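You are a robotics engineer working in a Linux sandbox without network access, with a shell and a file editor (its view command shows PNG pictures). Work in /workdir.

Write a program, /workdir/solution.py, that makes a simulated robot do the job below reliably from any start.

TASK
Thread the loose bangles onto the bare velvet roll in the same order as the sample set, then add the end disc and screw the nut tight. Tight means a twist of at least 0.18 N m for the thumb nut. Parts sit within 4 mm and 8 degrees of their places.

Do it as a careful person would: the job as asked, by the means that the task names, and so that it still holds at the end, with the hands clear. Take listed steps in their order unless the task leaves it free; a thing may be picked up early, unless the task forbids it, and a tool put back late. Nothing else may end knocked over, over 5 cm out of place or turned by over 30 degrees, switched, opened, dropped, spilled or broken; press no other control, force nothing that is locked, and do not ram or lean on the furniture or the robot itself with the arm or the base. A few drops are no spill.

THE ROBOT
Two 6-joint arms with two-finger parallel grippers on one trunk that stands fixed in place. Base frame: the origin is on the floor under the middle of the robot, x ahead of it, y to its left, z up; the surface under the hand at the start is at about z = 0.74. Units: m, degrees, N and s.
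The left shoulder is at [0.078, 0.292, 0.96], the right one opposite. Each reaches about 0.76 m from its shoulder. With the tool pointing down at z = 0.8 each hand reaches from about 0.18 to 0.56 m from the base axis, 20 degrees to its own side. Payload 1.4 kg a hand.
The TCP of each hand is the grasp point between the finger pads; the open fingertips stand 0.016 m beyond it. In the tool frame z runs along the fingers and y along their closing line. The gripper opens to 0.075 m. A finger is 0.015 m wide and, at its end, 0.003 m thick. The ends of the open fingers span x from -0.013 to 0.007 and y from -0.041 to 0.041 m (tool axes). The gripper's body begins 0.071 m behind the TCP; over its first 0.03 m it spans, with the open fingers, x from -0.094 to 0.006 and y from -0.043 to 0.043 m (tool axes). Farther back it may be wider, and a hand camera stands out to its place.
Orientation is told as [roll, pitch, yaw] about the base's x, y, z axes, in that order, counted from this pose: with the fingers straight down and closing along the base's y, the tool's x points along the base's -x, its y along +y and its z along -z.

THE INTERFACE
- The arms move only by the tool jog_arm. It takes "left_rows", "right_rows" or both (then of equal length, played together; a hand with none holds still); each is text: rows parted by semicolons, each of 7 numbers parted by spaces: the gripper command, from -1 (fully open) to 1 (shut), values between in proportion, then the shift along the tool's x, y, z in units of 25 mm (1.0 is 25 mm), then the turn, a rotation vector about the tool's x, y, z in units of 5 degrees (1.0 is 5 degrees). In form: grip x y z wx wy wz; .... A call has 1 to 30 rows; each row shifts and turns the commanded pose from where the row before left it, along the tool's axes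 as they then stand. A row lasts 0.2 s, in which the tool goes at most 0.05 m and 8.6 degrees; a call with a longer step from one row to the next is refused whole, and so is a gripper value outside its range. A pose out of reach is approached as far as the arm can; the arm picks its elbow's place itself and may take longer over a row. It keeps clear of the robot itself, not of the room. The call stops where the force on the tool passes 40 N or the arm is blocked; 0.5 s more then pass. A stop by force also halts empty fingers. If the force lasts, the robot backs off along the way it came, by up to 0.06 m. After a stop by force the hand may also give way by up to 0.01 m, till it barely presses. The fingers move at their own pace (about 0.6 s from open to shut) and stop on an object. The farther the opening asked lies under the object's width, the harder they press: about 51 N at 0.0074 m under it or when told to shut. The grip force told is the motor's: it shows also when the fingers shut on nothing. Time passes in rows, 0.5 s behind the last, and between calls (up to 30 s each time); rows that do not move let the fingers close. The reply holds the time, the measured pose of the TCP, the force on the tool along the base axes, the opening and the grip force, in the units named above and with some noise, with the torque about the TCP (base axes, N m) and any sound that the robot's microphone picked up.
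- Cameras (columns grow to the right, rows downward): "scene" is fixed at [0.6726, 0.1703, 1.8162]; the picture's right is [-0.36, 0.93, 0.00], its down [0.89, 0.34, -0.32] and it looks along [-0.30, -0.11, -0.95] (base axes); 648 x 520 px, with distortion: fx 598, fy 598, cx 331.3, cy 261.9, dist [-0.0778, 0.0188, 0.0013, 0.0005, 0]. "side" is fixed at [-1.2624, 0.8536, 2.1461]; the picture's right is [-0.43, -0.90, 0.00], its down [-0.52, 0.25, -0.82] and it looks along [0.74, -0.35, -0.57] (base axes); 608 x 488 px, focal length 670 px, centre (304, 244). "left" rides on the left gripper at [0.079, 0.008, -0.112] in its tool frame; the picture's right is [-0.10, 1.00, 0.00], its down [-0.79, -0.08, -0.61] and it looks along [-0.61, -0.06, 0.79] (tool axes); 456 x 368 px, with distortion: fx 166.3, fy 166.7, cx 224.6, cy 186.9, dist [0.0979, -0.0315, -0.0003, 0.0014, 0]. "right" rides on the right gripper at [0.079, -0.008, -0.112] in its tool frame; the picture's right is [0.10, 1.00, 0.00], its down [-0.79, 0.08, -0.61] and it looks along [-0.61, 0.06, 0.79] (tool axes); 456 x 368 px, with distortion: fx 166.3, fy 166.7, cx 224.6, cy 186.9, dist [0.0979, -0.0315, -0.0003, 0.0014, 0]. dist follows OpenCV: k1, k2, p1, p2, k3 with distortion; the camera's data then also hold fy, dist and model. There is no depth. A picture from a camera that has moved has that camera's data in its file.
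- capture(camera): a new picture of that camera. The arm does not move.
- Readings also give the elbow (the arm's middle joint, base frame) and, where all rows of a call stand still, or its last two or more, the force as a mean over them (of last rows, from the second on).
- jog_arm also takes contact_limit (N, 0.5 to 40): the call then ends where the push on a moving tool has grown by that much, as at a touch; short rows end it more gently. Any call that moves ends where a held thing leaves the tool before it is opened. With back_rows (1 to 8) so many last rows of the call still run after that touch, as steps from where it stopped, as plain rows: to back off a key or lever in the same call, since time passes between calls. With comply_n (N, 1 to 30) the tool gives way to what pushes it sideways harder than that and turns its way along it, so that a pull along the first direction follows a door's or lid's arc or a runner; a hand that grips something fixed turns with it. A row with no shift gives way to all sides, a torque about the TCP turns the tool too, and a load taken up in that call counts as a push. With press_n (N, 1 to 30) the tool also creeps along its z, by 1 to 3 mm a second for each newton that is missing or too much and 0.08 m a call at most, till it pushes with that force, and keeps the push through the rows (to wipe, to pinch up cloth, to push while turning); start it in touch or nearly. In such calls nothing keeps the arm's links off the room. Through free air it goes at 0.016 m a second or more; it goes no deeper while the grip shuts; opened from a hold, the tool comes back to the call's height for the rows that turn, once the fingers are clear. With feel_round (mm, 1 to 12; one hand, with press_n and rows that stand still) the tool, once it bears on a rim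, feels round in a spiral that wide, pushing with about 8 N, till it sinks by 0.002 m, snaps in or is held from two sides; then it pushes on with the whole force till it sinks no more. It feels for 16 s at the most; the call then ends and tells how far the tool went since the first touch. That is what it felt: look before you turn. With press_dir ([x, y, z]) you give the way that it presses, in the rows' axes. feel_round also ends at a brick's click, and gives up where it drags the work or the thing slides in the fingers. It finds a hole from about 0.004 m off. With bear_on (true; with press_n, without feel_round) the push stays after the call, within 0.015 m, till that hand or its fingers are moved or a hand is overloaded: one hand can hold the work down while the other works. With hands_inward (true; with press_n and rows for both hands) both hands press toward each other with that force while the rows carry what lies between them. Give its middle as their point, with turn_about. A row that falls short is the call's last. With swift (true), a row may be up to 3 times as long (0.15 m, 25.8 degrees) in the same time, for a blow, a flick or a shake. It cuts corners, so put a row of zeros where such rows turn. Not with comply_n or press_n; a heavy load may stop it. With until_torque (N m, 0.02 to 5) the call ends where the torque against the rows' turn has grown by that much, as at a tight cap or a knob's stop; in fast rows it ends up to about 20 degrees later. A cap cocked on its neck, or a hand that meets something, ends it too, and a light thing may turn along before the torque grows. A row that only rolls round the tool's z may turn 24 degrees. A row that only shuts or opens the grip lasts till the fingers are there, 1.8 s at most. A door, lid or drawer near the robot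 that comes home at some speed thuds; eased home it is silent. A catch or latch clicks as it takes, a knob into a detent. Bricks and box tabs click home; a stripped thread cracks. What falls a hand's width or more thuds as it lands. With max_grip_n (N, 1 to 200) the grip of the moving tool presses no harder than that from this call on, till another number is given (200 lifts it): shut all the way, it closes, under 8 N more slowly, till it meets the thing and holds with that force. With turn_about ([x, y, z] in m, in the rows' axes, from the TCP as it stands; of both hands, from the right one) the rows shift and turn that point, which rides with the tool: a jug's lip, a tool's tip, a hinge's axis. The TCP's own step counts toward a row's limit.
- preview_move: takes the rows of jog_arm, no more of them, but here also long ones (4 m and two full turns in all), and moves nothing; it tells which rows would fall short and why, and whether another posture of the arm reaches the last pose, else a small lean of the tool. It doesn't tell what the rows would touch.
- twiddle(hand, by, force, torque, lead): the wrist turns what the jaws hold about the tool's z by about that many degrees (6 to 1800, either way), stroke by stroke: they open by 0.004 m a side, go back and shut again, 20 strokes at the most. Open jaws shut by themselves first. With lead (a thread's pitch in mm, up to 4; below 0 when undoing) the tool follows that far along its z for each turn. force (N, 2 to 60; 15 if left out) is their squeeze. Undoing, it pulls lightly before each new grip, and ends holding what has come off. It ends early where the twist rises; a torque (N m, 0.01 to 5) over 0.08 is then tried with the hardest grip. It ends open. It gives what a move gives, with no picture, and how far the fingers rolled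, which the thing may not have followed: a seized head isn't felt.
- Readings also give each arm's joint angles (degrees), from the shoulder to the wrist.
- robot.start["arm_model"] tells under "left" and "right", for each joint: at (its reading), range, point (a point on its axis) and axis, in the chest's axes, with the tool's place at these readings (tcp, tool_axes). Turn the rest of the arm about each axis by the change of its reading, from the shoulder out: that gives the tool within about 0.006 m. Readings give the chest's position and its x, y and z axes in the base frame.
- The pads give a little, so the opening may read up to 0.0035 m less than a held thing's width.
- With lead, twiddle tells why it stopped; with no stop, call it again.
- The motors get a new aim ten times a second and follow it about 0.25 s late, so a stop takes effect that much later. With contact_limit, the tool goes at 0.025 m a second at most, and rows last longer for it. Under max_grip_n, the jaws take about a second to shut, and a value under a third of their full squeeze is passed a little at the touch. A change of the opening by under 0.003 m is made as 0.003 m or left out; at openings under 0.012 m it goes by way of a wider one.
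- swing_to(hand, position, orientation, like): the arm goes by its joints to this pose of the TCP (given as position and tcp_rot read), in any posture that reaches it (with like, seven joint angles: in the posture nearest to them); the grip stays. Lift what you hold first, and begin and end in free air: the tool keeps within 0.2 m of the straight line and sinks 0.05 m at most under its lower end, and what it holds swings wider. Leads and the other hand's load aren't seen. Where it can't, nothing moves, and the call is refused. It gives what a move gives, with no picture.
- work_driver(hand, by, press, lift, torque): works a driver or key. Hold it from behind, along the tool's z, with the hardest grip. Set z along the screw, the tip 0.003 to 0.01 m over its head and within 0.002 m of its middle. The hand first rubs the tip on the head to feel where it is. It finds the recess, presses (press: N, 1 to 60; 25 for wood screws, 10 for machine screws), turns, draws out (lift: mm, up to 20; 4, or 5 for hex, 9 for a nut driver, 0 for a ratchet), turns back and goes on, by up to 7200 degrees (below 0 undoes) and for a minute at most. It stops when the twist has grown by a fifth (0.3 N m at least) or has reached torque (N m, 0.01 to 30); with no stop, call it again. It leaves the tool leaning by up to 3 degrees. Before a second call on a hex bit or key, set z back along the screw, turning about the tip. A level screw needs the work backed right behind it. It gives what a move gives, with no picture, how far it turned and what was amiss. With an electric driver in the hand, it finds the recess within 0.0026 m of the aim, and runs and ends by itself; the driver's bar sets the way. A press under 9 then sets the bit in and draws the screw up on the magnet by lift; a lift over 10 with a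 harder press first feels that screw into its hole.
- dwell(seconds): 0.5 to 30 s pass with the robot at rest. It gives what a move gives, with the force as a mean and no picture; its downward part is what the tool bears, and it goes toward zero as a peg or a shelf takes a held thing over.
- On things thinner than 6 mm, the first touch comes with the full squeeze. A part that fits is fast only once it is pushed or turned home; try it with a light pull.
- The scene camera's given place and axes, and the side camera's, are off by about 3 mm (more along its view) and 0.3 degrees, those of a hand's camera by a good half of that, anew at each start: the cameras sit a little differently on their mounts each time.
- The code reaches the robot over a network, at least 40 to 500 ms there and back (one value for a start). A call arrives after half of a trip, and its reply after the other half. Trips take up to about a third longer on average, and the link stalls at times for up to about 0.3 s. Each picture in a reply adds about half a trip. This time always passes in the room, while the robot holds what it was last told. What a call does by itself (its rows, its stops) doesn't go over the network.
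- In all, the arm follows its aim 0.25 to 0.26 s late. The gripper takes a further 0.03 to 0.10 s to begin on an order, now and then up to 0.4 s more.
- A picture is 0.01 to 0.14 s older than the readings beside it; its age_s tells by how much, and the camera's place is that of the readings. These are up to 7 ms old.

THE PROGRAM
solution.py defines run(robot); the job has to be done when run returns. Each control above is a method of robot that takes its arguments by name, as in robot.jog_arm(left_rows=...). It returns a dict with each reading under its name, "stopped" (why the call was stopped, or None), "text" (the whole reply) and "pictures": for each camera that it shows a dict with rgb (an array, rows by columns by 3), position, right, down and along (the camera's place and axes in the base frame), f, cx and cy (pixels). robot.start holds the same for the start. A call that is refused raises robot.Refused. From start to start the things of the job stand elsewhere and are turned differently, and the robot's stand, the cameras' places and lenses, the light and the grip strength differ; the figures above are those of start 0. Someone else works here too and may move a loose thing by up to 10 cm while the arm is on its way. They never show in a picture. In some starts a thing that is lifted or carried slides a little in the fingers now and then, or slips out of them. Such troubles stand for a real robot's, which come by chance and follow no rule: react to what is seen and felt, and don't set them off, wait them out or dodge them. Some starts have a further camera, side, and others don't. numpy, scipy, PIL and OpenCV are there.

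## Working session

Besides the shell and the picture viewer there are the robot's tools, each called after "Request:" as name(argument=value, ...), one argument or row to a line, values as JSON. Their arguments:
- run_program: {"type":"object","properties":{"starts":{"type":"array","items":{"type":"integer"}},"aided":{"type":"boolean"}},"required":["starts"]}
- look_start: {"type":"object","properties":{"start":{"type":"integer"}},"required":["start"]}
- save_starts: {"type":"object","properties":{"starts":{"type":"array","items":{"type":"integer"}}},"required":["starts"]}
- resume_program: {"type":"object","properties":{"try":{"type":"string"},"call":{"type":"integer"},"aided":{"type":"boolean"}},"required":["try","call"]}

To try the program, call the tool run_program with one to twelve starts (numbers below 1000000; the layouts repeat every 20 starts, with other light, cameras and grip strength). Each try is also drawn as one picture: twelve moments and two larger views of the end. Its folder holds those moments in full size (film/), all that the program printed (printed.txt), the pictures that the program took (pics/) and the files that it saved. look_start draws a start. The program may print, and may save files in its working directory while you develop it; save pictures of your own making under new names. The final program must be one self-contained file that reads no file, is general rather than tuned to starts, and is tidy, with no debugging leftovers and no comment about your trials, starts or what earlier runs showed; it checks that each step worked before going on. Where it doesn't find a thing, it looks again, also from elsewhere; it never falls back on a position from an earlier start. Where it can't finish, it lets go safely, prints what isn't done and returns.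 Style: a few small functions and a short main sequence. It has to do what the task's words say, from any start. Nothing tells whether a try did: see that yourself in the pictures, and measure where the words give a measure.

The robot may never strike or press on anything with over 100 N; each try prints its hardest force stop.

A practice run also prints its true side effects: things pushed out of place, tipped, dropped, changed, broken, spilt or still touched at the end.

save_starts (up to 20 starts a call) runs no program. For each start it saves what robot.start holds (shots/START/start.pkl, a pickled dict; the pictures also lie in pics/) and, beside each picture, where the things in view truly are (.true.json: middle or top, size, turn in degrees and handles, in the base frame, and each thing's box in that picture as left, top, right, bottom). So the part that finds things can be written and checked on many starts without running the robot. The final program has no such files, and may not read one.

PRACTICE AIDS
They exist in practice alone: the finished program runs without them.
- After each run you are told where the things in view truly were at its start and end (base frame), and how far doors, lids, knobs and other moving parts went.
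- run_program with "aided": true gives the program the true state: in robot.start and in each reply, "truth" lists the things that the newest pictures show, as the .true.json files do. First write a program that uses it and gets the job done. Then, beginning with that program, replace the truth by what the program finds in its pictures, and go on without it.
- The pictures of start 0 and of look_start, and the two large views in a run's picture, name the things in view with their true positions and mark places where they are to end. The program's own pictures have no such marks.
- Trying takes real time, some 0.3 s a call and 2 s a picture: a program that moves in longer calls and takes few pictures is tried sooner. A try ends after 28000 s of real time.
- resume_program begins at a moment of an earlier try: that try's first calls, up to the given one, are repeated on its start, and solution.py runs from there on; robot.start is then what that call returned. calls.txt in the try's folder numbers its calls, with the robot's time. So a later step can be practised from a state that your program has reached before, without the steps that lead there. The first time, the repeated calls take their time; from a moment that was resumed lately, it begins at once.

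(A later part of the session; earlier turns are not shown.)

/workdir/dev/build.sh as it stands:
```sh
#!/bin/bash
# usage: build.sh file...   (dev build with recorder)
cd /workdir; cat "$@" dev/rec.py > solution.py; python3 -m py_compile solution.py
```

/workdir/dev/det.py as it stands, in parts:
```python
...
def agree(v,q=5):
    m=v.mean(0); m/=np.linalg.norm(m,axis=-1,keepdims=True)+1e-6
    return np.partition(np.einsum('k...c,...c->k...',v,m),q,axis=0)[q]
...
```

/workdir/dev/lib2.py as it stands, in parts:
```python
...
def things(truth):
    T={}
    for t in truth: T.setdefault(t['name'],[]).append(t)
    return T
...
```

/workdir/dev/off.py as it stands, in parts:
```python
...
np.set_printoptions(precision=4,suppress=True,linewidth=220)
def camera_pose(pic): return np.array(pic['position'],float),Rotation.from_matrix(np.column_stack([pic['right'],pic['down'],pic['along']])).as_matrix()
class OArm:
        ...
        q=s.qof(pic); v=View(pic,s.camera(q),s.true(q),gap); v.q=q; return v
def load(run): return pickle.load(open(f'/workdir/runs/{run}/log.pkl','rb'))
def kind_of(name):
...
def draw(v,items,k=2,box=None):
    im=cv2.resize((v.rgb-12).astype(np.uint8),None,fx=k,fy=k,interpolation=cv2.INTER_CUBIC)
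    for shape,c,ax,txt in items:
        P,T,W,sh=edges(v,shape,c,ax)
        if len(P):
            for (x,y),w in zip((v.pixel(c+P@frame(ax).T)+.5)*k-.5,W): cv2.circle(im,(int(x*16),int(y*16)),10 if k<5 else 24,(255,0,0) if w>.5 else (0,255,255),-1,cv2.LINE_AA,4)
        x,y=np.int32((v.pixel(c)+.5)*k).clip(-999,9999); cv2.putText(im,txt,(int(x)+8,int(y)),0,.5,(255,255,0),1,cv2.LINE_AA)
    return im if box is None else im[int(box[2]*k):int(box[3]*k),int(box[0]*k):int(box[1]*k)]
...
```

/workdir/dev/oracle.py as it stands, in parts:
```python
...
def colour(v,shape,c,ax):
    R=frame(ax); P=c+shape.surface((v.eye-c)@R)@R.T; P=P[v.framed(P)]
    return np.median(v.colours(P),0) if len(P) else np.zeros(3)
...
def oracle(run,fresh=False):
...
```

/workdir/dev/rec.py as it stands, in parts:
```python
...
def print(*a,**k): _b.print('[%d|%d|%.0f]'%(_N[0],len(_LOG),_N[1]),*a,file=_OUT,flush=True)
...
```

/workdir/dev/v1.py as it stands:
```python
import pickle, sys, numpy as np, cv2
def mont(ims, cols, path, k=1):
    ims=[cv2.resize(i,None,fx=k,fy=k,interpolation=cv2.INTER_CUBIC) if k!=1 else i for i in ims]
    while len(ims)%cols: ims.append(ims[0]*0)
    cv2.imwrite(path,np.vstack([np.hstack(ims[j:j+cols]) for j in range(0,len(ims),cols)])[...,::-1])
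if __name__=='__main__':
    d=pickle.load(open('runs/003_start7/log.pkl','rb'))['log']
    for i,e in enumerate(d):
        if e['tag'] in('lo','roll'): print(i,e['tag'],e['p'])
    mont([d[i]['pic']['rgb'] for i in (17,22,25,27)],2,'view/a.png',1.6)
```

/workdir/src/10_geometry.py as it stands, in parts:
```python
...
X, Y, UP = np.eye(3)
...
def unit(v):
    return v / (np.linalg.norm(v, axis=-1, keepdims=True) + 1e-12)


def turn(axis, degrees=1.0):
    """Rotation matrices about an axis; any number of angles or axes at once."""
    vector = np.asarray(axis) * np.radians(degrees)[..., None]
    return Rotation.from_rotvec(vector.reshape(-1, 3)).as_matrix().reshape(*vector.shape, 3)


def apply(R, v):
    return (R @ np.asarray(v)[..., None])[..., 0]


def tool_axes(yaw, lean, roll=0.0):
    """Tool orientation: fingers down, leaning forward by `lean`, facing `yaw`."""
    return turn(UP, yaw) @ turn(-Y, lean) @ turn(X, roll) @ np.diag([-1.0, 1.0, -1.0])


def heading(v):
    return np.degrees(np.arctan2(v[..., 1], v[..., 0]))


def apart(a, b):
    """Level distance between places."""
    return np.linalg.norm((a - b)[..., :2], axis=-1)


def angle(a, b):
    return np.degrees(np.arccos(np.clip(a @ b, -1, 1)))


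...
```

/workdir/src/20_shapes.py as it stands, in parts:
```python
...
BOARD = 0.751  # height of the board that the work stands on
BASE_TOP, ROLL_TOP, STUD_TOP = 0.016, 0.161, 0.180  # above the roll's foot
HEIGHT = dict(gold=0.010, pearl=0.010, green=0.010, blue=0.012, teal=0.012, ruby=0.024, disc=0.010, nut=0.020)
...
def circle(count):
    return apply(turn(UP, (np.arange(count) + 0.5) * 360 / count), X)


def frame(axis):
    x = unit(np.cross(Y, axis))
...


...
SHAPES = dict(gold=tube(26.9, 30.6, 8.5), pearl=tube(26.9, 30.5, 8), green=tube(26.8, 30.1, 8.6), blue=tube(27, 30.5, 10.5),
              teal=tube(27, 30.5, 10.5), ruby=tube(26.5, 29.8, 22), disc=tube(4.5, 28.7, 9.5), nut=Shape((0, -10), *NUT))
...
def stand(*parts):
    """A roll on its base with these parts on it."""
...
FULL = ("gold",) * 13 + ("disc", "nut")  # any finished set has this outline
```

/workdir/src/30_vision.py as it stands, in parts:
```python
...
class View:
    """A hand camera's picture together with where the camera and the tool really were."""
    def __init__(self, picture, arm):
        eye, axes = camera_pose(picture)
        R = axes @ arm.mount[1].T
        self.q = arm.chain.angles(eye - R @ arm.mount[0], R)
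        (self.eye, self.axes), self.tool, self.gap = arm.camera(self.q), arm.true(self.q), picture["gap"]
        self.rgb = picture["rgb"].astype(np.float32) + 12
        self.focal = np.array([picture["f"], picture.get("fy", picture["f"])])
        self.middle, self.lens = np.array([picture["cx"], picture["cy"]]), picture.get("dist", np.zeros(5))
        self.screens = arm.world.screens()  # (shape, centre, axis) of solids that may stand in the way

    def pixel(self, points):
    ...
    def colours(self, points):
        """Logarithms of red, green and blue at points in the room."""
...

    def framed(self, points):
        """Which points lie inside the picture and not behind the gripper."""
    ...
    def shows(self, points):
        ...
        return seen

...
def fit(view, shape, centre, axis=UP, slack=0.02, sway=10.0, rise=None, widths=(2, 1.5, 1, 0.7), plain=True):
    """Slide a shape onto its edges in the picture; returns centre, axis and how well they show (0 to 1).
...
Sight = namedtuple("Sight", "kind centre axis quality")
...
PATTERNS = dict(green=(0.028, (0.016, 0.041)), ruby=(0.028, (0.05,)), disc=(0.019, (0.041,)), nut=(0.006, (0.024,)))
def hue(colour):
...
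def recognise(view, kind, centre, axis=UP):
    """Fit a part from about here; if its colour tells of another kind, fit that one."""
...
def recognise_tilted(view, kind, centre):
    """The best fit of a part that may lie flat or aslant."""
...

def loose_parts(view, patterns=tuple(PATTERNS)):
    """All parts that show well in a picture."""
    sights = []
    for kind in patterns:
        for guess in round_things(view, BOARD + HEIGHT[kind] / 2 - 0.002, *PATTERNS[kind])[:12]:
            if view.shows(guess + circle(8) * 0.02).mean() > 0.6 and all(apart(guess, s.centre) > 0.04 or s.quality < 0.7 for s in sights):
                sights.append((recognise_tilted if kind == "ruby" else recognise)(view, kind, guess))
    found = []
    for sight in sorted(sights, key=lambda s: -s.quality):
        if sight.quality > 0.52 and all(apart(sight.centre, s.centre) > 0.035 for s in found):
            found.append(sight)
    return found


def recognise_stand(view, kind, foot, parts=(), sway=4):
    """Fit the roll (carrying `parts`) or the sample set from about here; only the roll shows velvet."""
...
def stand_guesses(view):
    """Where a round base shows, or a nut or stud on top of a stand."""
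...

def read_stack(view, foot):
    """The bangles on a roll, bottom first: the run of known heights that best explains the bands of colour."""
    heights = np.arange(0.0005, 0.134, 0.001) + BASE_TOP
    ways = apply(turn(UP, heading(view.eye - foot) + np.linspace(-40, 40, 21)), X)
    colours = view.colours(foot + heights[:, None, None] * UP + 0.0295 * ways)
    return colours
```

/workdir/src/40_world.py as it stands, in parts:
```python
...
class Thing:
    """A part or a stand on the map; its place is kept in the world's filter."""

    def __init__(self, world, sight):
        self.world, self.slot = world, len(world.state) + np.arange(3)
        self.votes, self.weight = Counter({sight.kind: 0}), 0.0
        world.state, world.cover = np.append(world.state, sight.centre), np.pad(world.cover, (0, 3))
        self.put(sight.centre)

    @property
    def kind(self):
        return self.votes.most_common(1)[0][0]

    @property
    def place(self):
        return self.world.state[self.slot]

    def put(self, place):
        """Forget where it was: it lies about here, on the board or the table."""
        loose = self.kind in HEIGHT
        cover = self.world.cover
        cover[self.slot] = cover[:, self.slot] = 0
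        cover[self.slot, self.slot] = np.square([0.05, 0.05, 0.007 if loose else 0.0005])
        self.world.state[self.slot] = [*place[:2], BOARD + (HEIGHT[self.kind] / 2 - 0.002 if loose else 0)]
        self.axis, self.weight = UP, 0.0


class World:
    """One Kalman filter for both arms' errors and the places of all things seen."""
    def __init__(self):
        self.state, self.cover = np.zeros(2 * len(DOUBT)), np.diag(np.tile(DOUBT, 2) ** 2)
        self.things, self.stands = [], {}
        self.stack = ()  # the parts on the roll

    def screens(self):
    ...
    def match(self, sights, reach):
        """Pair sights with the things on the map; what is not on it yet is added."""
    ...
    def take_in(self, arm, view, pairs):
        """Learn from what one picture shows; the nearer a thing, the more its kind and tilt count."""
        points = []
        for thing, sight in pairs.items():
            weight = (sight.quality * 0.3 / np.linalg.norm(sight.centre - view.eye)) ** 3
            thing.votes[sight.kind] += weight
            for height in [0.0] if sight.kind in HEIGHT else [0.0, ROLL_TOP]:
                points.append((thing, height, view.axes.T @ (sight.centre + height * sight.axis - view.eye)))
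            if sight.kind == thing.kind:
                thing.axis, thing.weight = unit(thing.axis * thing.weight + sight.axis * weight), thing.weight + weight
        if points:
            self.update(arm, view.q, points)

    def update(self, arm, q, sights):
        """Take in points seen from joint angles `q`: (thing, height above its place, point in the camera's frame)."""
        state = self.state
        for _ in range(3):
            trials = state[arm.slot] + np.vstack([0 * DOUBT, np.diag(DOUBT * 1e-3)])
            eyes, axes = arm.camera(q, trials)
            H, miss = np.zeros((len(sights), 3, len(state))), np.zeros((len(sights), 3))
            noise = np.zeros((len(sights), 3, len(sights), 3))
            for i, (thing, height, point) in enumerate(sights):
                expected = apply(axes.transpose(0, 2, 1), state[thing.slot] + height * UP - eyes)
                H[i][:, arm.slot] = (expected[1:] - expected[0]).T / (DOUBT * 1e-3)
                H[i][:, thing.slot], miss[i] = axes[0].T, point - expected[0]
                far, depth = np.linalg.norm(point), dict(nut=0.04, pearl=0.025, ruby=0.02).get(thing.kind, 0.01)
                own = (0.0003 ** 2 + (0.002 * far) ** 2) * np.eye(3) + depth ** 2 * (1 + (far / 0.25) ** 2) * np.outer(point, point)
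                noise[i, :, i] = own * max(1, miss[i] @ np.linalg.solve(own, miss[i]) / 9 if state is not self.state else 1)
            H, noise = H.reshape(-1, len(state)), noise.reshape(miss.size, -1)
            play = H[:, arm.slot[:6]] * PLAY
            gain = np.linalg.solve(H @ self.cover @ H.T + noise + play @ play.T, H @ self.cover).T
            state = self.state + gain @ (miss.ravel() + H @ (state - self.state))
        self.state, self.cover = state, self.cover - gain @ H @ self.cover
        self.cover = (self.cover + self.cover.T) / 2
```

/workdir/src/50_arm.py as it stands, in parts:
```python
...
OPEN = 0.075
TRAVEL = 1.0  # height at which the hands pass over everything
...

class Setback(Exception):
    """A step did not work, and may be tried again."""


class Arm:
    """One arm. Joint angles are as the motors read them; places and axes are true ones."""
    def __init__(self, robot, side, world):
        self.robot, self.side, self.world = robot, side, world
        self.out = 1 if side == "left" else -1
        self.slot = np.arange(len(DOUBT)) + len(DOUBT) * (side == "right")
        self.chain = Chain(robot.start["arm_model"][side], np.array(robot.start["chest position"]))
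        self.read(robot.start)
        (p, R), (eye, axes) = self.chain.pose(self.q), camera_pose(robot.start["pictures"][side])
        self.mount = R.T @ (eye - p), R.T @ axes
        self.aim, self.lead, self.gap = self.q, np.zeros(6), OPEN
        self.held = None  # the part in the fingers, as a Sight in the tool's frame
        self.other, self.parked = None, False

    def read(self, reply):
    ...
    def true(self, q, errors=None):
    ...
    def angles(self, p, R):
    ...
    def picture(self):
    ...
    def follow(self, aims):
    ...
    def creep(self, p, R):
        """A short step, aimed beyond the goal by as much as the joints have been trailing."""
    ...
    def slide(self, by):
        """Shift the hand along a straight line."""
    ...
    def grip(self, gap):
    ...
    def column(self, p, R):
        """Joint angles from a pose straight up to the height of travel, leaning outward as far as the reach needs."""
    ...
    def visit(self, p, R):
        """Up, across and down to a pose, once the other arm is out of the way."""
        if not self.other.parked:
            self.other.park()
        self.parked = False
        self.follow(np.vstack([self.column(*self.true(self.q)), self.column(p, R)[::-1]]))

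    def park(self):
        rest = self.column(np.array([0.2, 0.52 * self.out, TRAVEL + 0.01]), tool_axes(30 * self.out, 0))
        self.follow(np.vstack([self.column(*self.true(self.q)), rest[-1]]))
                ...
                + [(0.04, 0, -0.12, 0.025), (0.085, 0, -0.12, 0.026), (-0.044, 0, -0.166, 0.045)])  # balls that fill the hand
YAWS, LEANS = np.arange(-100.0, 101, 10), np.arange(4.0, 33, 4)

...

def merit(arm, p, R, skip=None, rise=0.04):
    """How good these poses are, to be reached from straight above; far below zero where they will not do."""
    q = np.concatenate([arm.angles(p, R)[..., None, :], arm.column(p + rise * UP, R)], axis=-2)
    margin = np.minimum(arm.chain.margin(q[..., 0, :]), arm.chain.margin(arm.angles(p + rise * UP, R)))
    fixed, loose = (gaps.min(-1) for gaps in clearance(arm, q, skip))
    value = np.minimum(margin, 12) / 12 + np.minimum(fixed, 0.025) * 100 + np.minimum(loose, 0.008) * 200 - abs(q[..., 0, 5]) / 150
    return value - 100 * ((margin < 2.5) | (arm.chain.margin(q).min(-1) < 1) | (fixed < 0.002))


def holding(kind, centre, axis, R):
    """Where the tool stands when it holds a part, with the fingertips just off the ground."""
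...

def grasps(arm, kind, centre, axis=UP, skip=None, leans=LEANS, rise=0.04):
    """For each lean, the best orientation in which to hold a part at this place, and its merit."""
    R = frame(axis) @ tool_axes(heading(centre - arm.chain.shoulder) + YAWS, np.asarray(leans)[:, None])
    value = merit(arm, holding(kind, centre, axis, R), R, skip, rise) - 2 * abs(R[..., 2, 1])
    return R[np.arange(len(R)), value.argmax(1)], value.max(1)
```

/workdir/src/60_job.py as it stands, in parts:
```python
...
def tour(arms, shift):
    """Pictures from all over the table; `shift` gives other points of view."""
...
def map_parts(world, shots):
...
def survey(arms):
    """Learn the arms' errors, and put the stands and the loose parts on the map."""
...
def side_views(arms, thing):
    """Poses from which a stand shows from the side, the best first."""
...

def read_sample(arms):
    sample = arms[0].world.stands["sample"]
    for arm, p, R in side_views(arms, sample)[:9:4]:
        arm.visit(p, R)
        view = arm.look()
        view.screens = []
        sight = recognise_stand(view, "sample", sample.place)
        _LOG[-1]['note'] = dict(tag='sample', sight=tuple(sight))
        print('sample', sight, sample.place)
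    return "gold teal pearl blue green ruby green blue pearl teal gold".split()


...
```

```bash
cd /workdir && python3 - <<'E'
s=open('dev/off.py').read()
a=s.index('def camera_pose'); b=s.index('def load(')
s=s[:a]+'''exec(open('/workdir/src/50_arm.py').read())
class _R:
    def __init__(s,start): s.start=start
class OArm(Arm):
    def __init__(s,start,side,world): super().__init__(_R(start),side,world)
    def view(s,pic,gap=.075):
        v=View(dict(pic,gap=gap),s); return v
def setup(run):
    D=load(run); W=World(); A={h:OArm(D['start'],h,W) for h in('left','right')}
    if isinstance(D['extra'],dict) and 'state' in D['extra']: W.state=D['extra']['state'][:34].copy()
    return D,W,A
def vw(D,W,A,i):
    e=D['log'][i]
    if 'state' in e: W.state[:34]=e['state']
    return A[e['side']].view(e['pic'],e['read'][e['side']+'_finger_gap'])
'''+s[b:]
open('dev/off.py','w').write(s)
E
cat > dev/b2.py <<'E'
from off import *
ims=[];st=[]
for s in(203,206,207,212):
    D,W,A=setup(f'017_start{s}')
    for i in(16,17,18):
        v=vw(D,W,A,i); _,c,ax,q=D['log'][i]['note']['sight']; x,y=v.pixel(c+UP*.1); x=int(np.clip(x,65,391)); y=int(np.clip(y,95,273))
        ims.append(draw(v,[(stand(*FULL),c,ax,'')],2,(x-65,x+65,y-95,y+95)))
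        h=np.arange(0.165,0.005,-.001); ways=apply(turn(UP,heading(v.eye-c)+np.linspace(-50,50,43)),X)
        col=v.read(v.pixel(c+h[:,None,None]*ax+.030*ways)); im=cv2.resize(np.clip((col-12)*1.3,0,255).astype(np.uint8),(130,480),interpolation=cv2.INTER_NEAREST)
        for z in np.cumsum([16,10,12,10,12,10,24,10,12,10,12,10]): im[int((165.5-z)*3),:10]=255
        st.append(im)
mont([np.vstack([np.hstack(ims[:6]),np.hstack(st)])],1,'view/a.png')
E
rm -f view/*.png; python3 dev/b2.py
```

```text
(no output)
```

View /workdir/view/a.png

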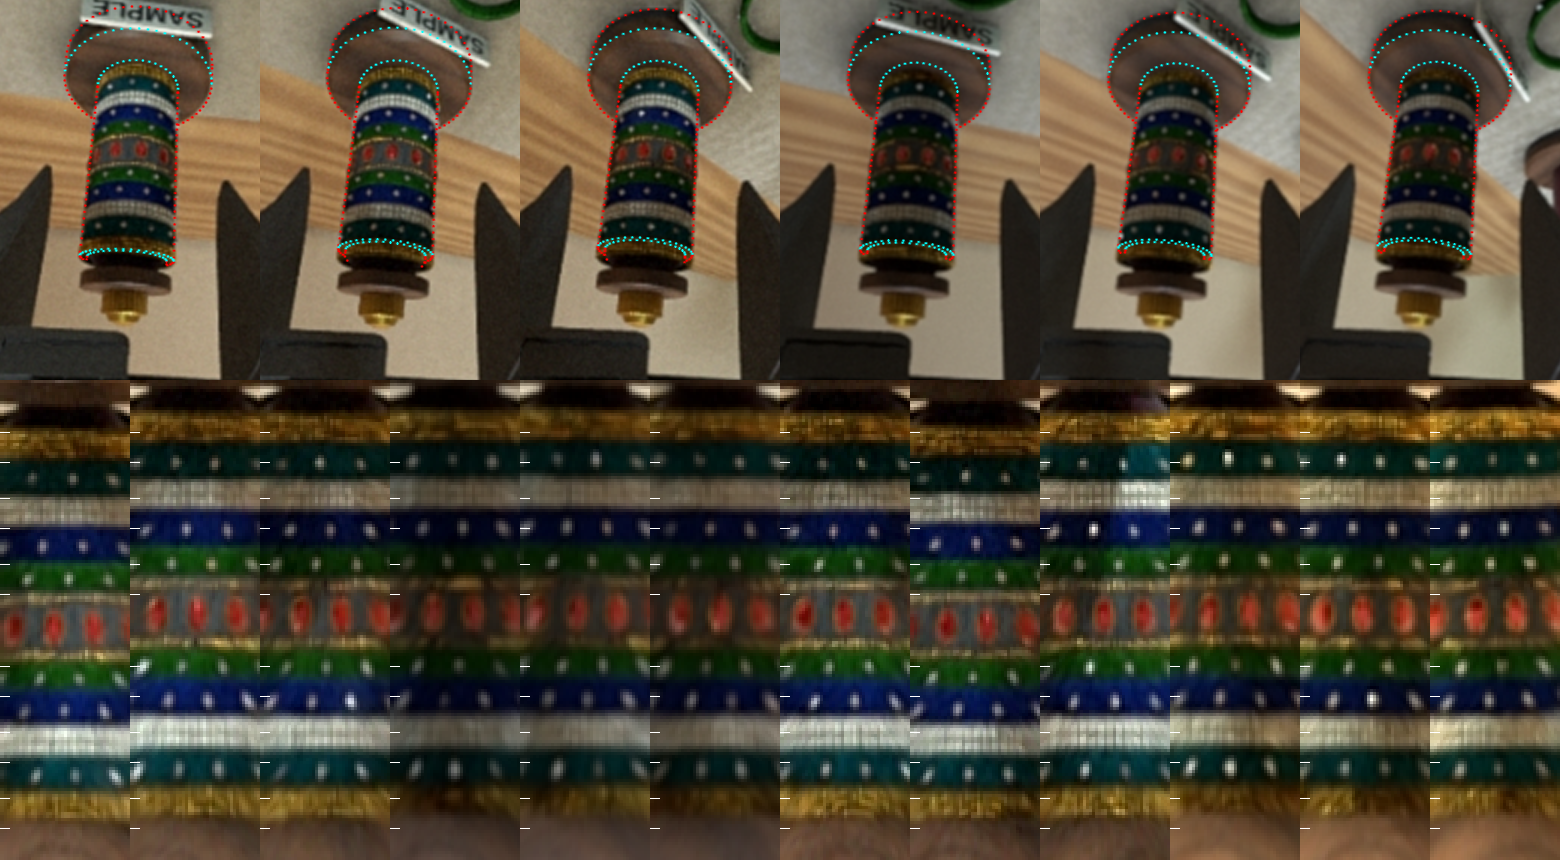

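```bash
cd /workdir && cat > dev/b3.py <<'E'
from off import *
from collections import defaultdict
O="gold teal pearl blue green ruby green blue pearl teal gold".split(); P=defaultdict(list)
for s in(203,206,207,212):
    D,W,A=setup(f'017_start{s}')
    for i in(16,17,18):
        v=vw(D,W,A,i); _,c,ax,q=D['log'][i]['note']['sight']
        if c[2]>.754: continue
        ways=apply(turn(UP,heading(v.eye-c)+np.linspace(-40,40,31)),X); z=.0195
        ref=np.median(v.colours(c+circle(24)*.075)[v.framed(c+circle(24)*.075)],0)
        for k in O:
            h=z+HEIGHT[k]*np.linspace(.25,.75,6); col=v.colours(c+h[:,None,None]*ax+.030*ways).mean((0,1)); P[k].append([*hue(col),col.mean(),(col-ref).mean()]); z+=HEIGHT[k]+.0004
        col=v.colours(c+.016*ax+.04*ways).mean(0); P['base'].append([*hue(col),col.mean(),(col-ref).mean()])
for k,p in P.items(): print(k,np.mean(p,0).round(2),np.std(p,0).round(2))
from oracle import oracle
for r in('004_start0','004_start9'):
  D,A,T,E=oracle(r)
  for e in E:
    if e['tag']=='roll':
        v=A[e['side']].view(e['pic']); c=[t[1] for t in T if t[0]=='roll'][0]; ways=apply(turn(UP,heading(v.eye-c)+np.linspace(-40,40,31)),X)
        col=v.colours(c+np.array([.025,.06,.1,.14])[:,None,None]*UP+.030*ways).mean(1); print((v.eye-c).round(2),np.c_[hue(col),col.mean(1)].round(2).ravel())
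E
python3 dev/b3.py
```

```text
gold [ 0.22 -0.76  3.85 -1.06] [0.05 0.11 0.23 0.24]
teal [-0.75  0.07  3.42 -1.5 ] [0.14 0.08 0.16 0.18]
pearl [-0.03 -0.02  4.59 -0.33] [0.05 0.07 0.23 0.25]
blue [-0.28  0.74  3.44 -1.48] [0.09 0.1  0.16 0.2 ]
green [-0.63 -0.59  3.48 -1.44] [0.1  0.12 0.15 0.18]
ruby [ 0.28 -0.1   3.94 -0.97] [0.03 0.08 0.15 0.17]
base [ 0.15 -0.06  4.3  -0.61] [0.04 0.08 0.12 0.04]
[-0.08  0.06  0.32] [0.08 0.04 4.54 0.02 0.13 4.54 0.08 0.14 4.59 0.17 0.18 4.48]
[-0.08  0.06  0.29] [0.08 0.03 4.57 0.02 0.13 4.57 0.1  0.16 4.61 0.19 0.18 4.5 ]
[-0.14  0.12  0.16] [0.29 0.1  3.86 0.41 0.25 4.14 0.48 0.27 4.08 0.52 0.22 3.87]
[-0.05 -0.09  0.32] [ 0.04  0.08  4.51 -0.02  0.18  4.61  0.05  0.2   4.64  0.14  0.22  4.56]
[-0.05 -0.09  0.29] [ 0.04  0.08  4.57 -0.02  0.18  4.68  0.06  0.2   4.69  0.17  0.24  4.57]
[-0.12 -0.15  0.16] [0.2  0.18 4.04 0.37 0.31 4.22 0.43 0.32 4.13 0.44 0.29 3.92]
[-0.08  0.07  0.3 ] [ 0.12 -0.04  4.32  0.04  0.13  4.41  0.12  0.15  4.44  0.21  0.19  4.31]
[-0.08  0.07  0.27] [ 0.12 -0.05  4.28  0.05  0.14  4.41  0.15  0.16  4.38  0.26  0.21  4.25]
[-0.14  0.13  0.16] [0.28 0.19 3.79 0.42 0.25 4.04 0.51 0.23 3.88 0.52 0.21 3.78]
[-0.07 -0.07  0.31] [ 0.09 -0.03  4.21 -0.04  0.18  4.46  0.03  0.2   4.45  0.13  0.22  4.36]
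[-0.07 -0.07  0.28] [ 0.1  -0.03  4.16 -0.03  0.18  4.41  0.06  0.2   4.4   0.16  0.23  4.28]
[-0.14 -0.12  0.16] [0.19 0.12 3.84 0.34 0.29 4.   0.42 0.32 3.96 0.51 0.2  3.49]
```

```bash
cd /workdir && python3 - <<'E'
s=open('src/30_vision.py').read()
a=s.index('def read_stack')
s=s[:a]+'''BANDS = dict(gold=(0.22, -0.76, -0.27), teal=(-0.7, 0.07, -0.5), pearl=(-0.03, -0.02, 0.18), blue=(-0.28, 0.72, -0.5),
             green=(-0.6, -0.59, -0.48), ruby=(0.28, -0.1, -0.2), velvet=(0.35, 0.25, -0.15), base=(0.15, -0.06, 0))  # hue, lightness


def read_stack(view, foot, axis):
    """The bangles on a roll, bottom first: the run of known heights that best explains its bands of colour."""
    ways = apply(turn(UP, heading(view.eye - foot) + np.linspace(-40, 40, 31)), X)
    colours = view.colours(foot + np.arange(0.0105, 0.159, 0.001)[:, None, None] * axis + 0.03 * ways).mean(1)
    wood = view.colours(foot + BASE_TOP * axis + 0.041 * ways).mean()
    rows = np.column_stack([hue(colours), 0.6 * (colours.mean(1) - wood)])
    cost = {kind: np.append(0, np.linalg.norm(rows - band, axis=1).clip(0, 0.7).cumsum()) for kind, band in BANDS.items()}
    best = {row: (cost["base"][row], ()) for row in range(14)}
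    for row in range(len(rows)):
        for kind in BANGLES if row in best else ():
            for end in round(HEIGHT[kind] * 1000) + row + np.arange(-1, 3):
                if end <= len(rows):
                    option = best[row][0] + cost[kind][end] - cost[kind][row] + 0.5, best[row][1] + (kind,)
                    best[end] = min(best.get(end, option), option)
    return min((value + cost["velvet"][-1] - cost["velvet"][row], kinds) for row, (value, kinds) in best.items())[1]
'''
open('src/30_vision.py','w').write(s)
E
cat > dev/b3.py <<'E'
from off import *
O=tuple("gold teal pearl blue green ruby green blue pearl teal gold".split())
for s in(203,206,207,212):
    D,W,A=setup(f'017_start{s}')
    for i in(16,17,18):
        v=vw(D,W,A,i); _,c,ax,q=D['log'][i]['note']['sight']; r=read_stack(v,c,ax); print(r==O or r,end=' ')
from oracle import oracle
for r in('004_start0','004_start9'):
  D,A,T,E=oracle(r)
  for e in E:
    if e['tag']=='roll':
        v=A[e['side']].view(e['pic']); c=[t[1] for t in T if t[0]=='roll'][0]; print(read_stack(v,c,UP),end=' ')
E
python3 dev/b3.py
```

```text
True True True True True True True True True True True True ('ruby', 'pearl', 'pearl', 'pearl') ('ruby',) () ('pearl', 'pearl', 'pearl', 'pearl', 'pearl', 'pearl') ('pearl', 'pearl', 'pearl', 'pearl', 'pearl') () ('ruby', 'pearl', 'pearl', 'pearl') ('ruby',) () ('ruby', 'pearl', 'pearl', 'pearl', 'pearl', 'pearl', 'pearl') ('ruby', 'pearl', 'pearl', 'pearl', 'pearl', 'pearl') () 
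```

```bash
cd /workdir && python3 - <<'E'
s=open('src/30_vision.py').read()
s=s.replace('''def loose_parts(view, patterns=tuple(PATTERNS)):
    """All parts that show well in a picture."""
    sights = []
''','''def loose_parts(view, patterns=tuple(PATTERNS), known=()):
    """All parts that show well in a picture."""
    sights = list(known)
''')
open('src/30_vision.py','w').write(s)

s=open('src/40_world.py').read()
s=s.replace('''        self.votes, self.weight = Counter({sight.kind: 0}), 0.0
''','''        self.votes, self.checked = Counter({sight.kind: 0}), False
''')
s=s.replace('''        self.axis, self.weight = UP, 0.0

''','''        self.tilts = 1e-6 * UP  # weighted sum of the axes seen

    def loosen(self):
        """Let the next pictures count for more than the earlier ones."""
        self.world.cover[self.slot, self.slot] += 0.003 ** 2
        self.tilts = unit(self.tilts) * 0.1

''')
s=s.replace('''    def put(self, place):''','''    @property
    def axis(self):
        return unit(self.tilts) if angle(unit(self.tilts), UP) > 5 else UP

    def put(self, place):''')
s=s.replace("thing.axis, thing.weight = unit(thing.axis * thing.weight + sight.axis * weight), thing.weight + weight","thing.tilts = thing.tilts + weight * sight.axis")
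s=s.replace("dict(nut=0.04, pearl=0.025, ruby=0.02)","dict(nut=0.04, pearl=0.025, ruby=0.02, sample=0.03)")
s=s.replace('''            for height in [0.0] if sight.kind in HEIGHT else [0.0, ROLL_TOP]:''','''            for height in [0.0, ROLL_TOP] if sight.kind == "roll" else [0.0]:''')
s=s.replace('''        state = self.state
        for _ in range(3):''','''        state = self.state
        self.cover[arm.slot[:6], arm.slot[:6]] += 0.02 ** 2  # the offsets change a little with the posture
        for _ in range(3):''')
s=s.replace("self.stack = ()  # the parts on the roll","self.stack, self.parts = (), ()  # the parts on the roll, and all that belong there")
open('src/40_world.py','w').write(s)

s=open('src/50_arm.py').read()
s=s.replace("self.held = None  # the part in the fingers, as a Sight in the tool's frame","self.held = None")
s=s.replace('''class Setback(Exception):''','''Held = namedtuple("Held", "kind centre lean")  # a part's middle in the tool's frame, and the lean at which it is level


class Setback(Exception):''')
s=s.replace('''        self.parked = False
        self.follow(np.vstack([self.column(*self.true(self.q)), self.column(p, R)[::-1]]))
''','''        self.parked = False
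        here, axes = self.true(self.q)
        near = np.linalg.norm(p - here) < 0.02 and Rotation.from_matrix(axes.T @ R).magnitude() < 0.3
        self.follow([self.angles(p, R)] if near else np.vstack([self.column(here, axes), self.column(p, R)[::-1]]))
''')
a=s.index('def grasps')
s=s[:a]+'''def grasps(arm, kind, centre, axis=UP, skip=None, rise=HOVER):
    """For each lean, the best orientation in which to hold a part at this place, and its merit."""
    R = frame(axis) @ tool_axes(heading(centre - arm.chain.shoulder) + YAWS, LEANS[:, None])
    value = merit(arm, holding(kind, centre, axis, R), R, skip, rise) - 2 * abs(R[..., 2, 1])
    return R[np.arange(len(R)), value.argmax(1)], value.max(1)


def plan_pick(arms, kind, centre, axis=UP, skip=None):
    """Merit, arm and orientation for taking a part; if at all possible such that this hand can put it on the roll."""
    options = []
    for arm in arms:
        roll = arm.world.stands["roll"]
        R, here = grasps(arm, kind, centre, axis, skip)
        there = grasps(arm, kind, roll.place + (STUD_TOP - 0.04 * (kind in BANGLES)) * UP, UP, roll, 0.05)[1]
        value = here + np.maximum(there, -20) - abs(LEANS - 16) / 20
        options.append((value.max(), arm, R[value.argmax()]))
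    return max(options, key=lambda option: option[0])


def plan_carry(arm, centre, skip=None, rise=HOVER):
    """Merit and yaw for holding the part in the hand level at this place."""
    yaws = heading(centre - arm.chain.shoulder) + YAWS
    R = tool_axes(yaws, arm.held.lean)
    value = merit(arm, centre - apply(R, arm.held.centre), R, skip, rise)
    return value.max(), yaws[value.argmax()]
'''
s=s.replace("YAWS, LEANS =","HOVER = 0.04\nYAWS, LEANS =").replace("skip=None, rise=0.04","skip=None, rise=HOVER")
open('src/50_arm.py','w').write(s)

s=open('src/60_job.py').read()
a=s.index('def read_sample')
s=s[:a]+'''def find_stand(view, kind):
    """A stand as it shows in this picture; if it has been moved, the map is put right."""
    world = view.world
    thing = world.stands[kind]
    view.screens = [screen for screen in view.screens if apart(screen[1], thing.place) > 0 or screen[1][2] > BOARD + 0.05]
    sight = recognise_stand(view, kind, thing.place, world.stack, sway=1)
    if sight.quality < 0.5:
        others = [recognise_stand(view, kind, guess, world.stack) for guess in stand_guesses(view) if apart(guess, thing.place) < 0.12]
        sight = max([sight] + others, key=lambda sight: sight.quality)
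    if sight.quality < 0.4:
        raise Setback(f"the {kind} does not show")
    if apart(sight.centre, thing.place) > 0.005:
        thing.put(sight.centre)
    return sight


def readings(arms, kind):
    """The bangles on a stand, as read from one side after another."""
    thing = arms[0].world.stands[kind]
    for first in (0, 4, 8, 2, 6):
        for arm, p, R in side_views(arms, thing)[first:first + 1]:
            arm.visit(p, R)
            view = arm.look()
            try:
                sight = find_stand(view, kind)
            except Setback:
                continue
            dbg('read', view, sight, read_stack(view, sight.centre, sight.axis))
            yield read_stack(view, sight.centre, sight.axis)


def read_sample(arms):
    """The order of the sample set, once two readings agree."""
    seen = []
    for order in readings(arms, "sample"):
        if order and order in seen:
            return order
        seen.append(order)
    raise Setback("the sample set cannot be read")


# ---------------------------------------------------------------- taking and carrying parts

SQUEEZE = dict(gold=0.0575, pearl=0.0575, green=0.057, blue=0.057, teal=0.057, ruby=0.0575, disc=0.054, nut=0.023)


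def inspect(arm, thing, R):
    """Hover over a part and look at it and its neighbours; what is not there is taken off the map."""
    world = arm.world
    arm.visit(holding(thing.kind, thing.place, thing.axis, R) + HOVER * UP, R)
    view = arm.look()
    pairs = world.match(loose_parts(view, known=[recognise_tilted(view, thing.kind, thing.place)]), 0.05)
    for other, sight in pairs.items():
        if apart(other.place, sight.centre) > 0.01:
            other.put(sight.centre)
    thing.loosen()
    world.take_in(arm, view, pairs)
    thing.checked = thing in pairs
    dbg('inspect', view, pairs.get(thing), thing)
    if not thing.checked:
        world.things.remove(thing)
    return thing.checked and pairs[thing].kind == thing.kind


def candidates(world, kind):
    """Parts taken to be of this kind; else those of which the map has more than the set needs."""
    surplus = Counter(thing.kind for thing in world.things) + Counter(world.stack) - Counter(world.parts)
    return ([thing for thing in world.things if thing.kind == kind]
            or [thing for thing in world.things if surplus[thing.kind] and not thing.checked])


def find_part(arms, kind):
    """A part of this kind, seen from close by; where none is found, the table is searched from other places."""
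    world = arms[0].world
    for shift in (1, -1, 0, None):
        for _ in range(8):
            plans = [(*plan_pick(arms, thing.kind, thing.place, thing.axis, thing), thing) for thing in candidates(world, kind)]
            plans = [plan for plan in plans if plan[0] > -50]
            if not plans:
                break
            _, arm, R, thing = max(plans, key=lambda plan: plan[0] + 10 * min(plan[3].votes[kind], 0.3))
            if inspect(arm, thing, R) and thing.kind == kind:
                return thing
        if shift is not None:
            map_parts(world, tour(arms, shift))
    raise Setback(f"no {kind} part is found within reach")


def pick(arms, thing):
    """Take a part from outside with a light grip, and lift it; returns the arm that holds it."""
    world, kind = thing.world, thing.kind
    value, arm, R = plan_pick(arms, kind, thing.place, thing.axis, thing)
    if value < -50:
        raise Setback(f"the {kind} part is out of reach")
    tilt = frame(thing.axis).T @ R
    arm.visit(holding(kind, thing.place, thing.axis, R) + HOVER * UP, R)
    for rise, look in (0.026, True), (0.015, False), (0.007, True), (0.002, False), (0, False):
        R = frame(thing.axis) @ tilt
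        arm.creep(holding(kind, thing.place, thing.axis, R) + rise * thing.axis, R)
        if look:
            view = arm.look()
            sight = recognise(view, kind, thing.place, thing.axis)
            dbg('track', view, sight, thing)
            if sight.kind != kind or sight.quality < 0.4 or apart(sight.centre, thing.place) > 0.008:
                raise Setback(f"the {kind} part is not where it was")
            world.take_in(arm, view, {thing: sight})
    p, R = arm.true(arm.q)
    arm.held = Held(kind, R.T @ (thing.place - p) * [1, 0, 1], np.degrees(np.arcsin(-R[:, 0] @ thing.axis)))
    dbg('grip', arm, thing)
    arm.grip(SQUEEZE[kind])
    world.things.remove(thing)
    arm.slide(HOVER * UP)
    see_held(arm, arm.look())
    return arm


def see_held(arm, view):
    """Measure how the part sits in the fingers; returns its middle."""
    (p, R), (kind, centre, lean) = view.tool, arm.held
    axis = R @ tool_axes(0, lean)[2]
    fits = [fit(view, SHAPES[kind], p + R @ centre, axis, slack=0.003, sway=0.5 if kind == "nut" else 3)]
    if fits[0][2] < 0.55:
        fits += [fit(view, SHAPES[kind], p + R @ (centre + shift), turn(R[:, 1], tip) @ axis, slack=0.005)
                 for shift in (0.004 * X, -0.004 * X, 0.004 * UP) for tip in (-15, 0, 15)]
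    middle, axis, quality = max(fits, key=lambda found: found[2])
    dbg('held', view, Sight(kind, middle, axis, quality), arm)
    if quality < 0.35:
        raise Setback(f"the {kind} part is not in the fingers")
    arm.held = Held(kind, R.T @ (middle - p), np.degrees(np.arcsin(-R[:, 0] @ axis)))
    view.screens.append((SHAPES[kind], middle, axis))
    return middle


def let_go(arm):
    arm.grip(OPEN)
    arm.held = None
    arm.slide(0.03 * UP)


def free_spots(world):
    """Clear places on the board, between the roll and the parts that lie on it; nearest to the robot's middle first."""
    roll = world.stands["roll"].place
    ends = [thing.place for thing in world.things + [world.stands["sample"]]] + world.vacated
    spots = np.array([roll + (end - roll) * share for end in ends for share in np.linspace(0.3, 1, 8)])
    room = np.min([apart(spots, thing.place) - (0.08 if thing.kind in HEIGHT else 0.12)
                   for thing in world.things + list(world.stands.values())], axis=0)
    spots = spots[room > 0] * [1, 1, 0] + BOARD * UP
    return spots[np.argsort(apart(spots, np.array([0.33, 0, 0])))]


def set_down(arm):
    """Lay the part in the hand on a clear place from which it can go onto the roll."""
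    world, kind = arm.world, arm.held.kind
    for spot in free_spots(world) + HEIGHT[kind] / 2 * UP:
        value, yaw = plan_carry(arm, spot)
        if value > -50 and plan_pick([arm, arm.other], kind, spot)[0] > -5:
            R = tool_axes(yaw, arm.held.lean)
            p = spot - R @ arm.held.centre
            arm.visit(p + HOVER * UP, R)
            see_held(arm, arm.look())
            for rise in (0.02, 0.008, 0.002, -0.001):
                arm.creep(p + rise * UP, R)
            world.things.append(Thing(world, Sight(kind, spot, UP, 0)))
            world.things[-1].votes[kind] = 1
            return let_go(arm)
    raise Setback(f"there is no clear place for the {kind} part")


# ---------------------------------------------------------------- putting parts on the roll

def lower(arm, yaw, heights):
    """Lower the part in the hand along the roll's axis, steering by what each picture shows."""
    world = arm.world
    R = tool_axes(yaw, arm.held.lean)
    arm.visit(world.stands["roll"].place + heights[0] * UP - R @ arm.held.centre, R)
    for height in [*heights[1:], None]:
        view = arm.look()
        middle = see_held(arm, view)
        roll = find_stand(view, "roll")
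        top = roll.centre + ROLL_TOP * roll.axis
        dbg('lower', view, roll, middle, top)
        if height is None:
            return middle[2] - top[2] + ROLL_TOP
        R = tool_axes(yaw, arm.held.lean)
        arm.creep(top + (height - ROLL_TOP) * UP - R @ arm.held.centre, R)


def fetch(arms, kind, height):
    """Get a part into a hand that can bring it to this height on the roll; returns that arm and its yaw there."""
    roll = arms[0].world.stands["roll"]
    for _ in range(3):
        arm = pick(arms, find_part(arms, kind))
        value, yaw = plan_carry(arm, roll.place + height * UP, roll, 0.06)
        if value > -50:
            return arm, yaw
        set_down(arm)
    raise Setback(f"no hand can bring the {kind} part to the roll")


def thread(arms, kind):
    world = arms[0].world
    seat = BASE_TOP + sum(HEIGHT[part] for part in world.stack)
    bottoms = np.array([0.195, 0.185, 0.176, 0.168, 0.162, 0.156, 0.150, 0.142, 0.134, 0.126])
    heights = np.unique(np.maximum(bottoms, seat + 0.003))[::-1] + HEIGHT[kind] / 2
    arm, yaw = fetch(arms, kind, heights[-1])
    lower(arm, yaw, heights)
    let_go(arm)
    world.stack += (kind,)
    if world.stack not in readings([arm, arm.other], "roll"):
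        raise Setback(f"the {kind} bangle has not gone down the roll")


def start_up(arms):
    """Lift both hands away from whatever stands before them, and park them."""
    for arm in arms:
        if arm.true(arm.q)[0][2] < TRAVEL - 0.01:
            arm.slide([-0.025, 0, 0.03])
        arm.park()
'''
s=s.replace('''    world.things.remove(thing)
    arm.slide(HOVER * UP)''','''    world.things.remove(thing)
    world.vacated.append(thing.place)
    arm.slide(HOVER * UP)''')
open('src/60_job.py','w').write(s)
s=open('src/40_world.py').read()
s=s.replace("self.things, self.stands = [], {}","self.things, self.stands, self.vacated = [], {}, []")
open('src/40_world.py','w').write(s)
s=open('src/30_vision.py').read()
s=s.replace("self.screens = arm.world.screens()  #","self.world, self.screens = arm.world, arm.world.screens()  #")
open('src/30_vision.py','w').write(s)
E
cat > dev/dbg.py <<'E'


# ======== DEV ONLY: debugging hook ========
def _mm(v): return '(%s)'%' '.join('%+.1f'%x for x in np.asarray(v)*1000)
def _true(name,near):
    T=[t for t in (_LOG[-1]['truth'] or []) if name in t['name']]
    return min(T,key=lambda t:np.linalg.norm(np.array(t['centre'])-near)) if T else None
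def _tr(name,near):
    t=_true(name,near); return '' if t is None else 'T%s tilt %d'%(_mm(near-t['centre']),t['tilt'])
def dbg(what,*a):
    if isinstance(a[0],View): e=_LOG[-1]; e['state']=a[0].world.state[:34].copy() if 'state' not in e else e['state']; e['stack']=a[0].world.stack; v=a[0]; e['eye']=v.eye,v.axes,v.tool; N=e['note']
    if what=='read': N['read']=tuple(a[1]); print('read',a[1].kind,'q%.2f'%a[1].quality,' '.join(a[2]))
    elif what in('inspect','track'):
        s,t=a[1:]; N[what]=s and tuple(s)
        print(what,_LOG[-1]['side'],t.kind,t.place.round(3),'tilt %.0f'%angle(t.axis,UP),*(['none'] if s is None else [s.kind,'q%.2f'%s.quality,'d',_mm(s.centre-t.place),'tilt %.0f'%angle(s.axis,UP)]),_tr(t.kind,t.place))
    elif what=='grip':
        arm,t=a; p,R=arm.true(arm.q); print('grip miss',_mm(p-holding(t.kind,t.place,t.axis,R)),'held',_mm(arm.held.centre),'lean %.1f'%arm.held.lean)
    elif what=='held':
        s,arm=a[1:]; p,R=v.tool; N['held']=tuple(s); N['msg']='%s q%.2f in %s lean %.1f roll %.1f gap %.1f F%.1f'%(s.kind,s.quality,_mm(R.T@(s.centre-p)),np.degrees(np.arcsin(-R[:,0]@s.axis)),np.degrees(np.arcsin(R[:,1]@s.axis)),v.gap*1000,arm.reply['finger_force'])
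        if apart(s.centre,v.world.stands['roll'].place)>.03 or s.quality<.35: print('held',N['msg'],_tr(s.kind,s.centre))
    elif what=='lower':
        roll,mid,top=a[1:]; N['roll']=tuple(roll); y=unit(v.tool[1][:,1]*[1,1,0]); F=np.array([np.cross(y,UP),y,UP]); k=N['held'][0]; t=_true(k,mid); r=_true('bare',roll.centre); extra=''
        if t and r: extra='TRUE %s tilt %d/%d'%(_mm(F@(np.array(t['centre'])-r['centre']+.09*UP)),t['tilt'],r['tilt'])
        print('  low',_mm(F@(mid-top+ROLL_TOP*UP)),'q%.2f t%.1f z%+.1f'%(roll.quality,angle(roll.axis,UP),(roll.centre[2]-BOARD)*1000),N['msg'],extra)
    else: print(what,*a)
E
cat > dev/x_thread.py <<'E'

def run(robot):
    world = World()
    arms = [Arm(robot, side, world) for side in ("left", "right")]
    arms[0].other, arms[1].other = arms[::-1]
    start_up(arms); survey(arms)
    order=read_sample(arms); world.parts=order+('disc','nut')
    for kind in order:
        print('=====',kind); thread(arms,kind)
    for a in arms: a.park()
E
bash dev/build.sh src/*.py dev/x_thread.py dev/dbg.py && echo ok
```

```text
ok
```

Request:
run_program(
  starts=[200,203],
  aided=true,
)

```text
start 200: the program crashed; ended at 250 s after 67 calls; force stops 0; side effects: none; picture: runs/018_start200/film.png
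truly, at the start (base frame, m): bare bangle roll middle [0.375, 0.025, 0.841], turned -90.0 degrees; gold chain bangle middle [0.238, -0.109, 0.756], turned -123.0 degrees; teal silk bangle middle [0.321, 0.429, 0.746], turned 128.0 degrees; pearl bangle middle [0.352, -0.334, 0.753], turned -178.0 degrees; blue silk bangle middle [0.268, 0.146, 0.757], turned -173.0 degrees; green silk bangle middle [0.345, -0.18, 0.756], turned -90.0 degrees; broad ruby bangle middle [0.498, 0.164, 0.762], turned 31.0 degrees; green silk bangle middle [0.245, 0.325, 0.756], turned -90.0 degrees; blue silk bangle middle [0.395, -0.076, 0.757], turned -2.0 degrees; pearl bangle middle [0.361, 0.165, 0.756], turned 161.0 degrees; teal silk bangle middle [0.245, -0.275, 0.757], turned -90.0 degrees; gold chain bangle middle [0.24, 0.245, 0.756], turned 98.0 degrees; end disc middle [0.424, 0.319, 0.756], turned 116.0 degrees; thumb nut middle [0.245, 0.025, 0.761], turned -90.0 degrees; sample bangle set middle [0.444, -0.19, 0.847], turned -90.0 degrees; bangle set board middle [0.345, 0.025, 0.745], turned -90.0 degrees
truly, at the end (base frame, m): bare bangle roll middle [0.375, 0.025, 0.841], turned -90.0 degrees; gold chain bangle middle [0.238, -0.109, 0.756], turned -123.0 degrees; teal silk bangle middle [0.321, 0.429, 0.746], turned 128.0 degrees; pearl bangle middle [0.352, -0.334, 0.753], turned -178.0 degrees; blue silk bangle middle [0.268, 0.146, 0.757], turned -173.0 degrees; green silk bangle middle [0.345, -0.18, 0.756], turned -90.0 degrees; broad ruby bangle middle [0.498, 0.164, 0.762], turned 31.0 degrees; green silk bangle middle [0.245, 0.325, 0.756], turned -90.0 degrees; blue silk bangle middle [0.395, -0.076, 0.757], turned -2.0 degrees; pearl bangle middle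 [0.361, 0.165, 0.756], turned 161.0 degrees; teal silk bangle middle [0.245, -0.275, 0.757], turned -90.0 degrees; gold chain bangle middle [0.24, 0.245, 0.756], turned 98.0 degrees; end disc middle [0.424, 0.319, 0.756], turned 116.0 degrees; thumb nut middle [0.245, 0.025, 0.761], turned -90.0 degrees; bangle set board middle [0.345, 0.025, 0.745], turned -90.0 degrees; sample bangle set middle [0.444, -0.19, 0.847], turned -90.0 degrees
Traceback (most recent call last):
  File "solution.py", line 1087, in run
    try: _run(rec)
         ~~~~^^^^^
  File "solution.py", line 1035, in run
    print('=====',kind); thread(arms,kind)
                         ~~~~~~^^^^^^^^^^^
  File "solution.py", line 1013, in thread
    arm, yaw = fetch(arms, kind, heights[-1])
               ~~~~~^^^^^^^^^^^^^^^^^^^^^^^^^
  File "solution.py", line 1000, in fetch
    arm = pick(arms, find_part(arms, kind))
  File "solution.py", line 912, in pick
    raise Setback(f"the {kind} part is not where it was")
<run_path>.Setback: the gold part is not where it was

start 203: the program crashed; ended at 219 s after 83 calls; force stops 0; side effects: set bangle0 is still touched; picture: runs/018_start203/film.png
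truly, at the start (base frame, m): bare bangle roll middle [0.528, -0.065, 0.841], turned -89.0 degrees; gold chain bangle middle [0.377, -0.235, 0.756], turned 166.0 degrees; teal silk bangle middle [0.405, 0.323, 0.746], turned -72.0 degrees; pearl bangle middle [0.502, -0.365, 0.756], turned -89.0 degrees; blue silk bangle middle [0.359, -0.138, 0.757], turned -133.0 degrees; green silk bangle middle [0.501, -0.271, 0.756], turned -89.0 degrees; broad ruby bangle middle [0.587, 0.063, 0.763], turned 163.0 degrees; green silk bangle middle [0.393, 0.233, 0.756], turned -89.0 degrees; blue silk bangle middle [0.496, 0.05, 0.757], turned -3.0 degrees; pearl bangle middle [0.523, 0.164, 0.756], turned -52.0 degrees; teal silk bangle middle [0.349, -0.38, 0.755], turned 88.0 degrees; gold chain bangle middle [0.388, 0.057, 0.756], turned 98.0 degrees; end disc middle [0.576, 0.272, 0.756], turned -22.0 degrees; thumb nut middle [0.411, -0.025, 0.761], turned -116.0 degrees; bangle set board middle [0.498, -0.066, 0.745], turned -89.0 degrees; sample bangle set middle [0.6, -0.279, 0.847], turned -89.0 degrees
truly, at the end (base frame, m): bare bangle roll middle [0.528, -0.065, 0.841], turned -89.0 degrees; gold chain bangle middle [0.519, -0.069, 0.914], turned -178.0 degrees; teal silk bangle middle [0.405, 0.323, 0.746], turned -72.0 degrees; pearl bangle middle [0.502, -0.365, 0.756], turned -89.0 degrees; blue silk bangle middle [0.359, -0.138, 0.757], turned -133.0 degrees; green silk bangle middle [0.501, -0.271, 0.756], turned -89.0 degrees; broad ruby bangle middle [0.587, 0.063, 0.763], turned 163.0 degrees; green silk bangle middle [0.393, 0.233, 0.756], turned -89.0 degrees; blue silk bangle middle [0.496, 0.05, 0.757], turned -3.0 degrees; pearl bangle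 middle [0.523, 0.164, 0.756], turned -52.0 degrees; teal silk bangle middle [0.349, -0.38, 0.755], turned 88.0 degrees; gold chain bangle middle [0.388, 0.057, 0.756], turned 98.0 degrees; end disc middle [0.576, 0.272, 0.756], turned -22.0 degrees; thumb nut middle [0.411, -0.025, 0.761], turned -116.0 degrees; bangle set board middle [0.498, -0.066, 0.745], turned -89.0 degrees; sample bangle set middle [0.6, -0.279, 0.847], turned -89.0 degrees
Traceback (most recent call last):
  File "solution.py", line 1087, in run
    try: _run(rec)
         ~~~~^^^^^
  File "solution.py", line 1035, in run
    print('=====',kind); thread(arms,kind)
                         ~~~~~~^^^^^^^^^^^
  File "solution.py", line 1014, in thread
    lower(arm, yaw, heights)
    ~~~~~^^^^^^^^^^^^^^^^^^^
  File "solution.py", line 993, in lower
    arm.creep(top + (height - ROLL_TOP) * UP - R @ arm.held.centre, R)
    ~~~~~~~~~^^^^^^^^^^^^^^^^^^^^^^^^^^^^^^^^^^^^^^^^^^^^^^^^^^^^^^^^^
  File "solution.py", line 624, in creep
    self.follow([self.angles(p, R) + lead])
    ~~~~~~~~~~~^^^^^^^^^^^^^^^^^^^^^^^^^^^^
  File "solution.py", line 616, in follow
    stopped = self.send(aims)
  File "solution.py", line 600, in send
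    raise Setback("a pose is out of reach")
<run_path>.Setback: a pose is out of reach
```

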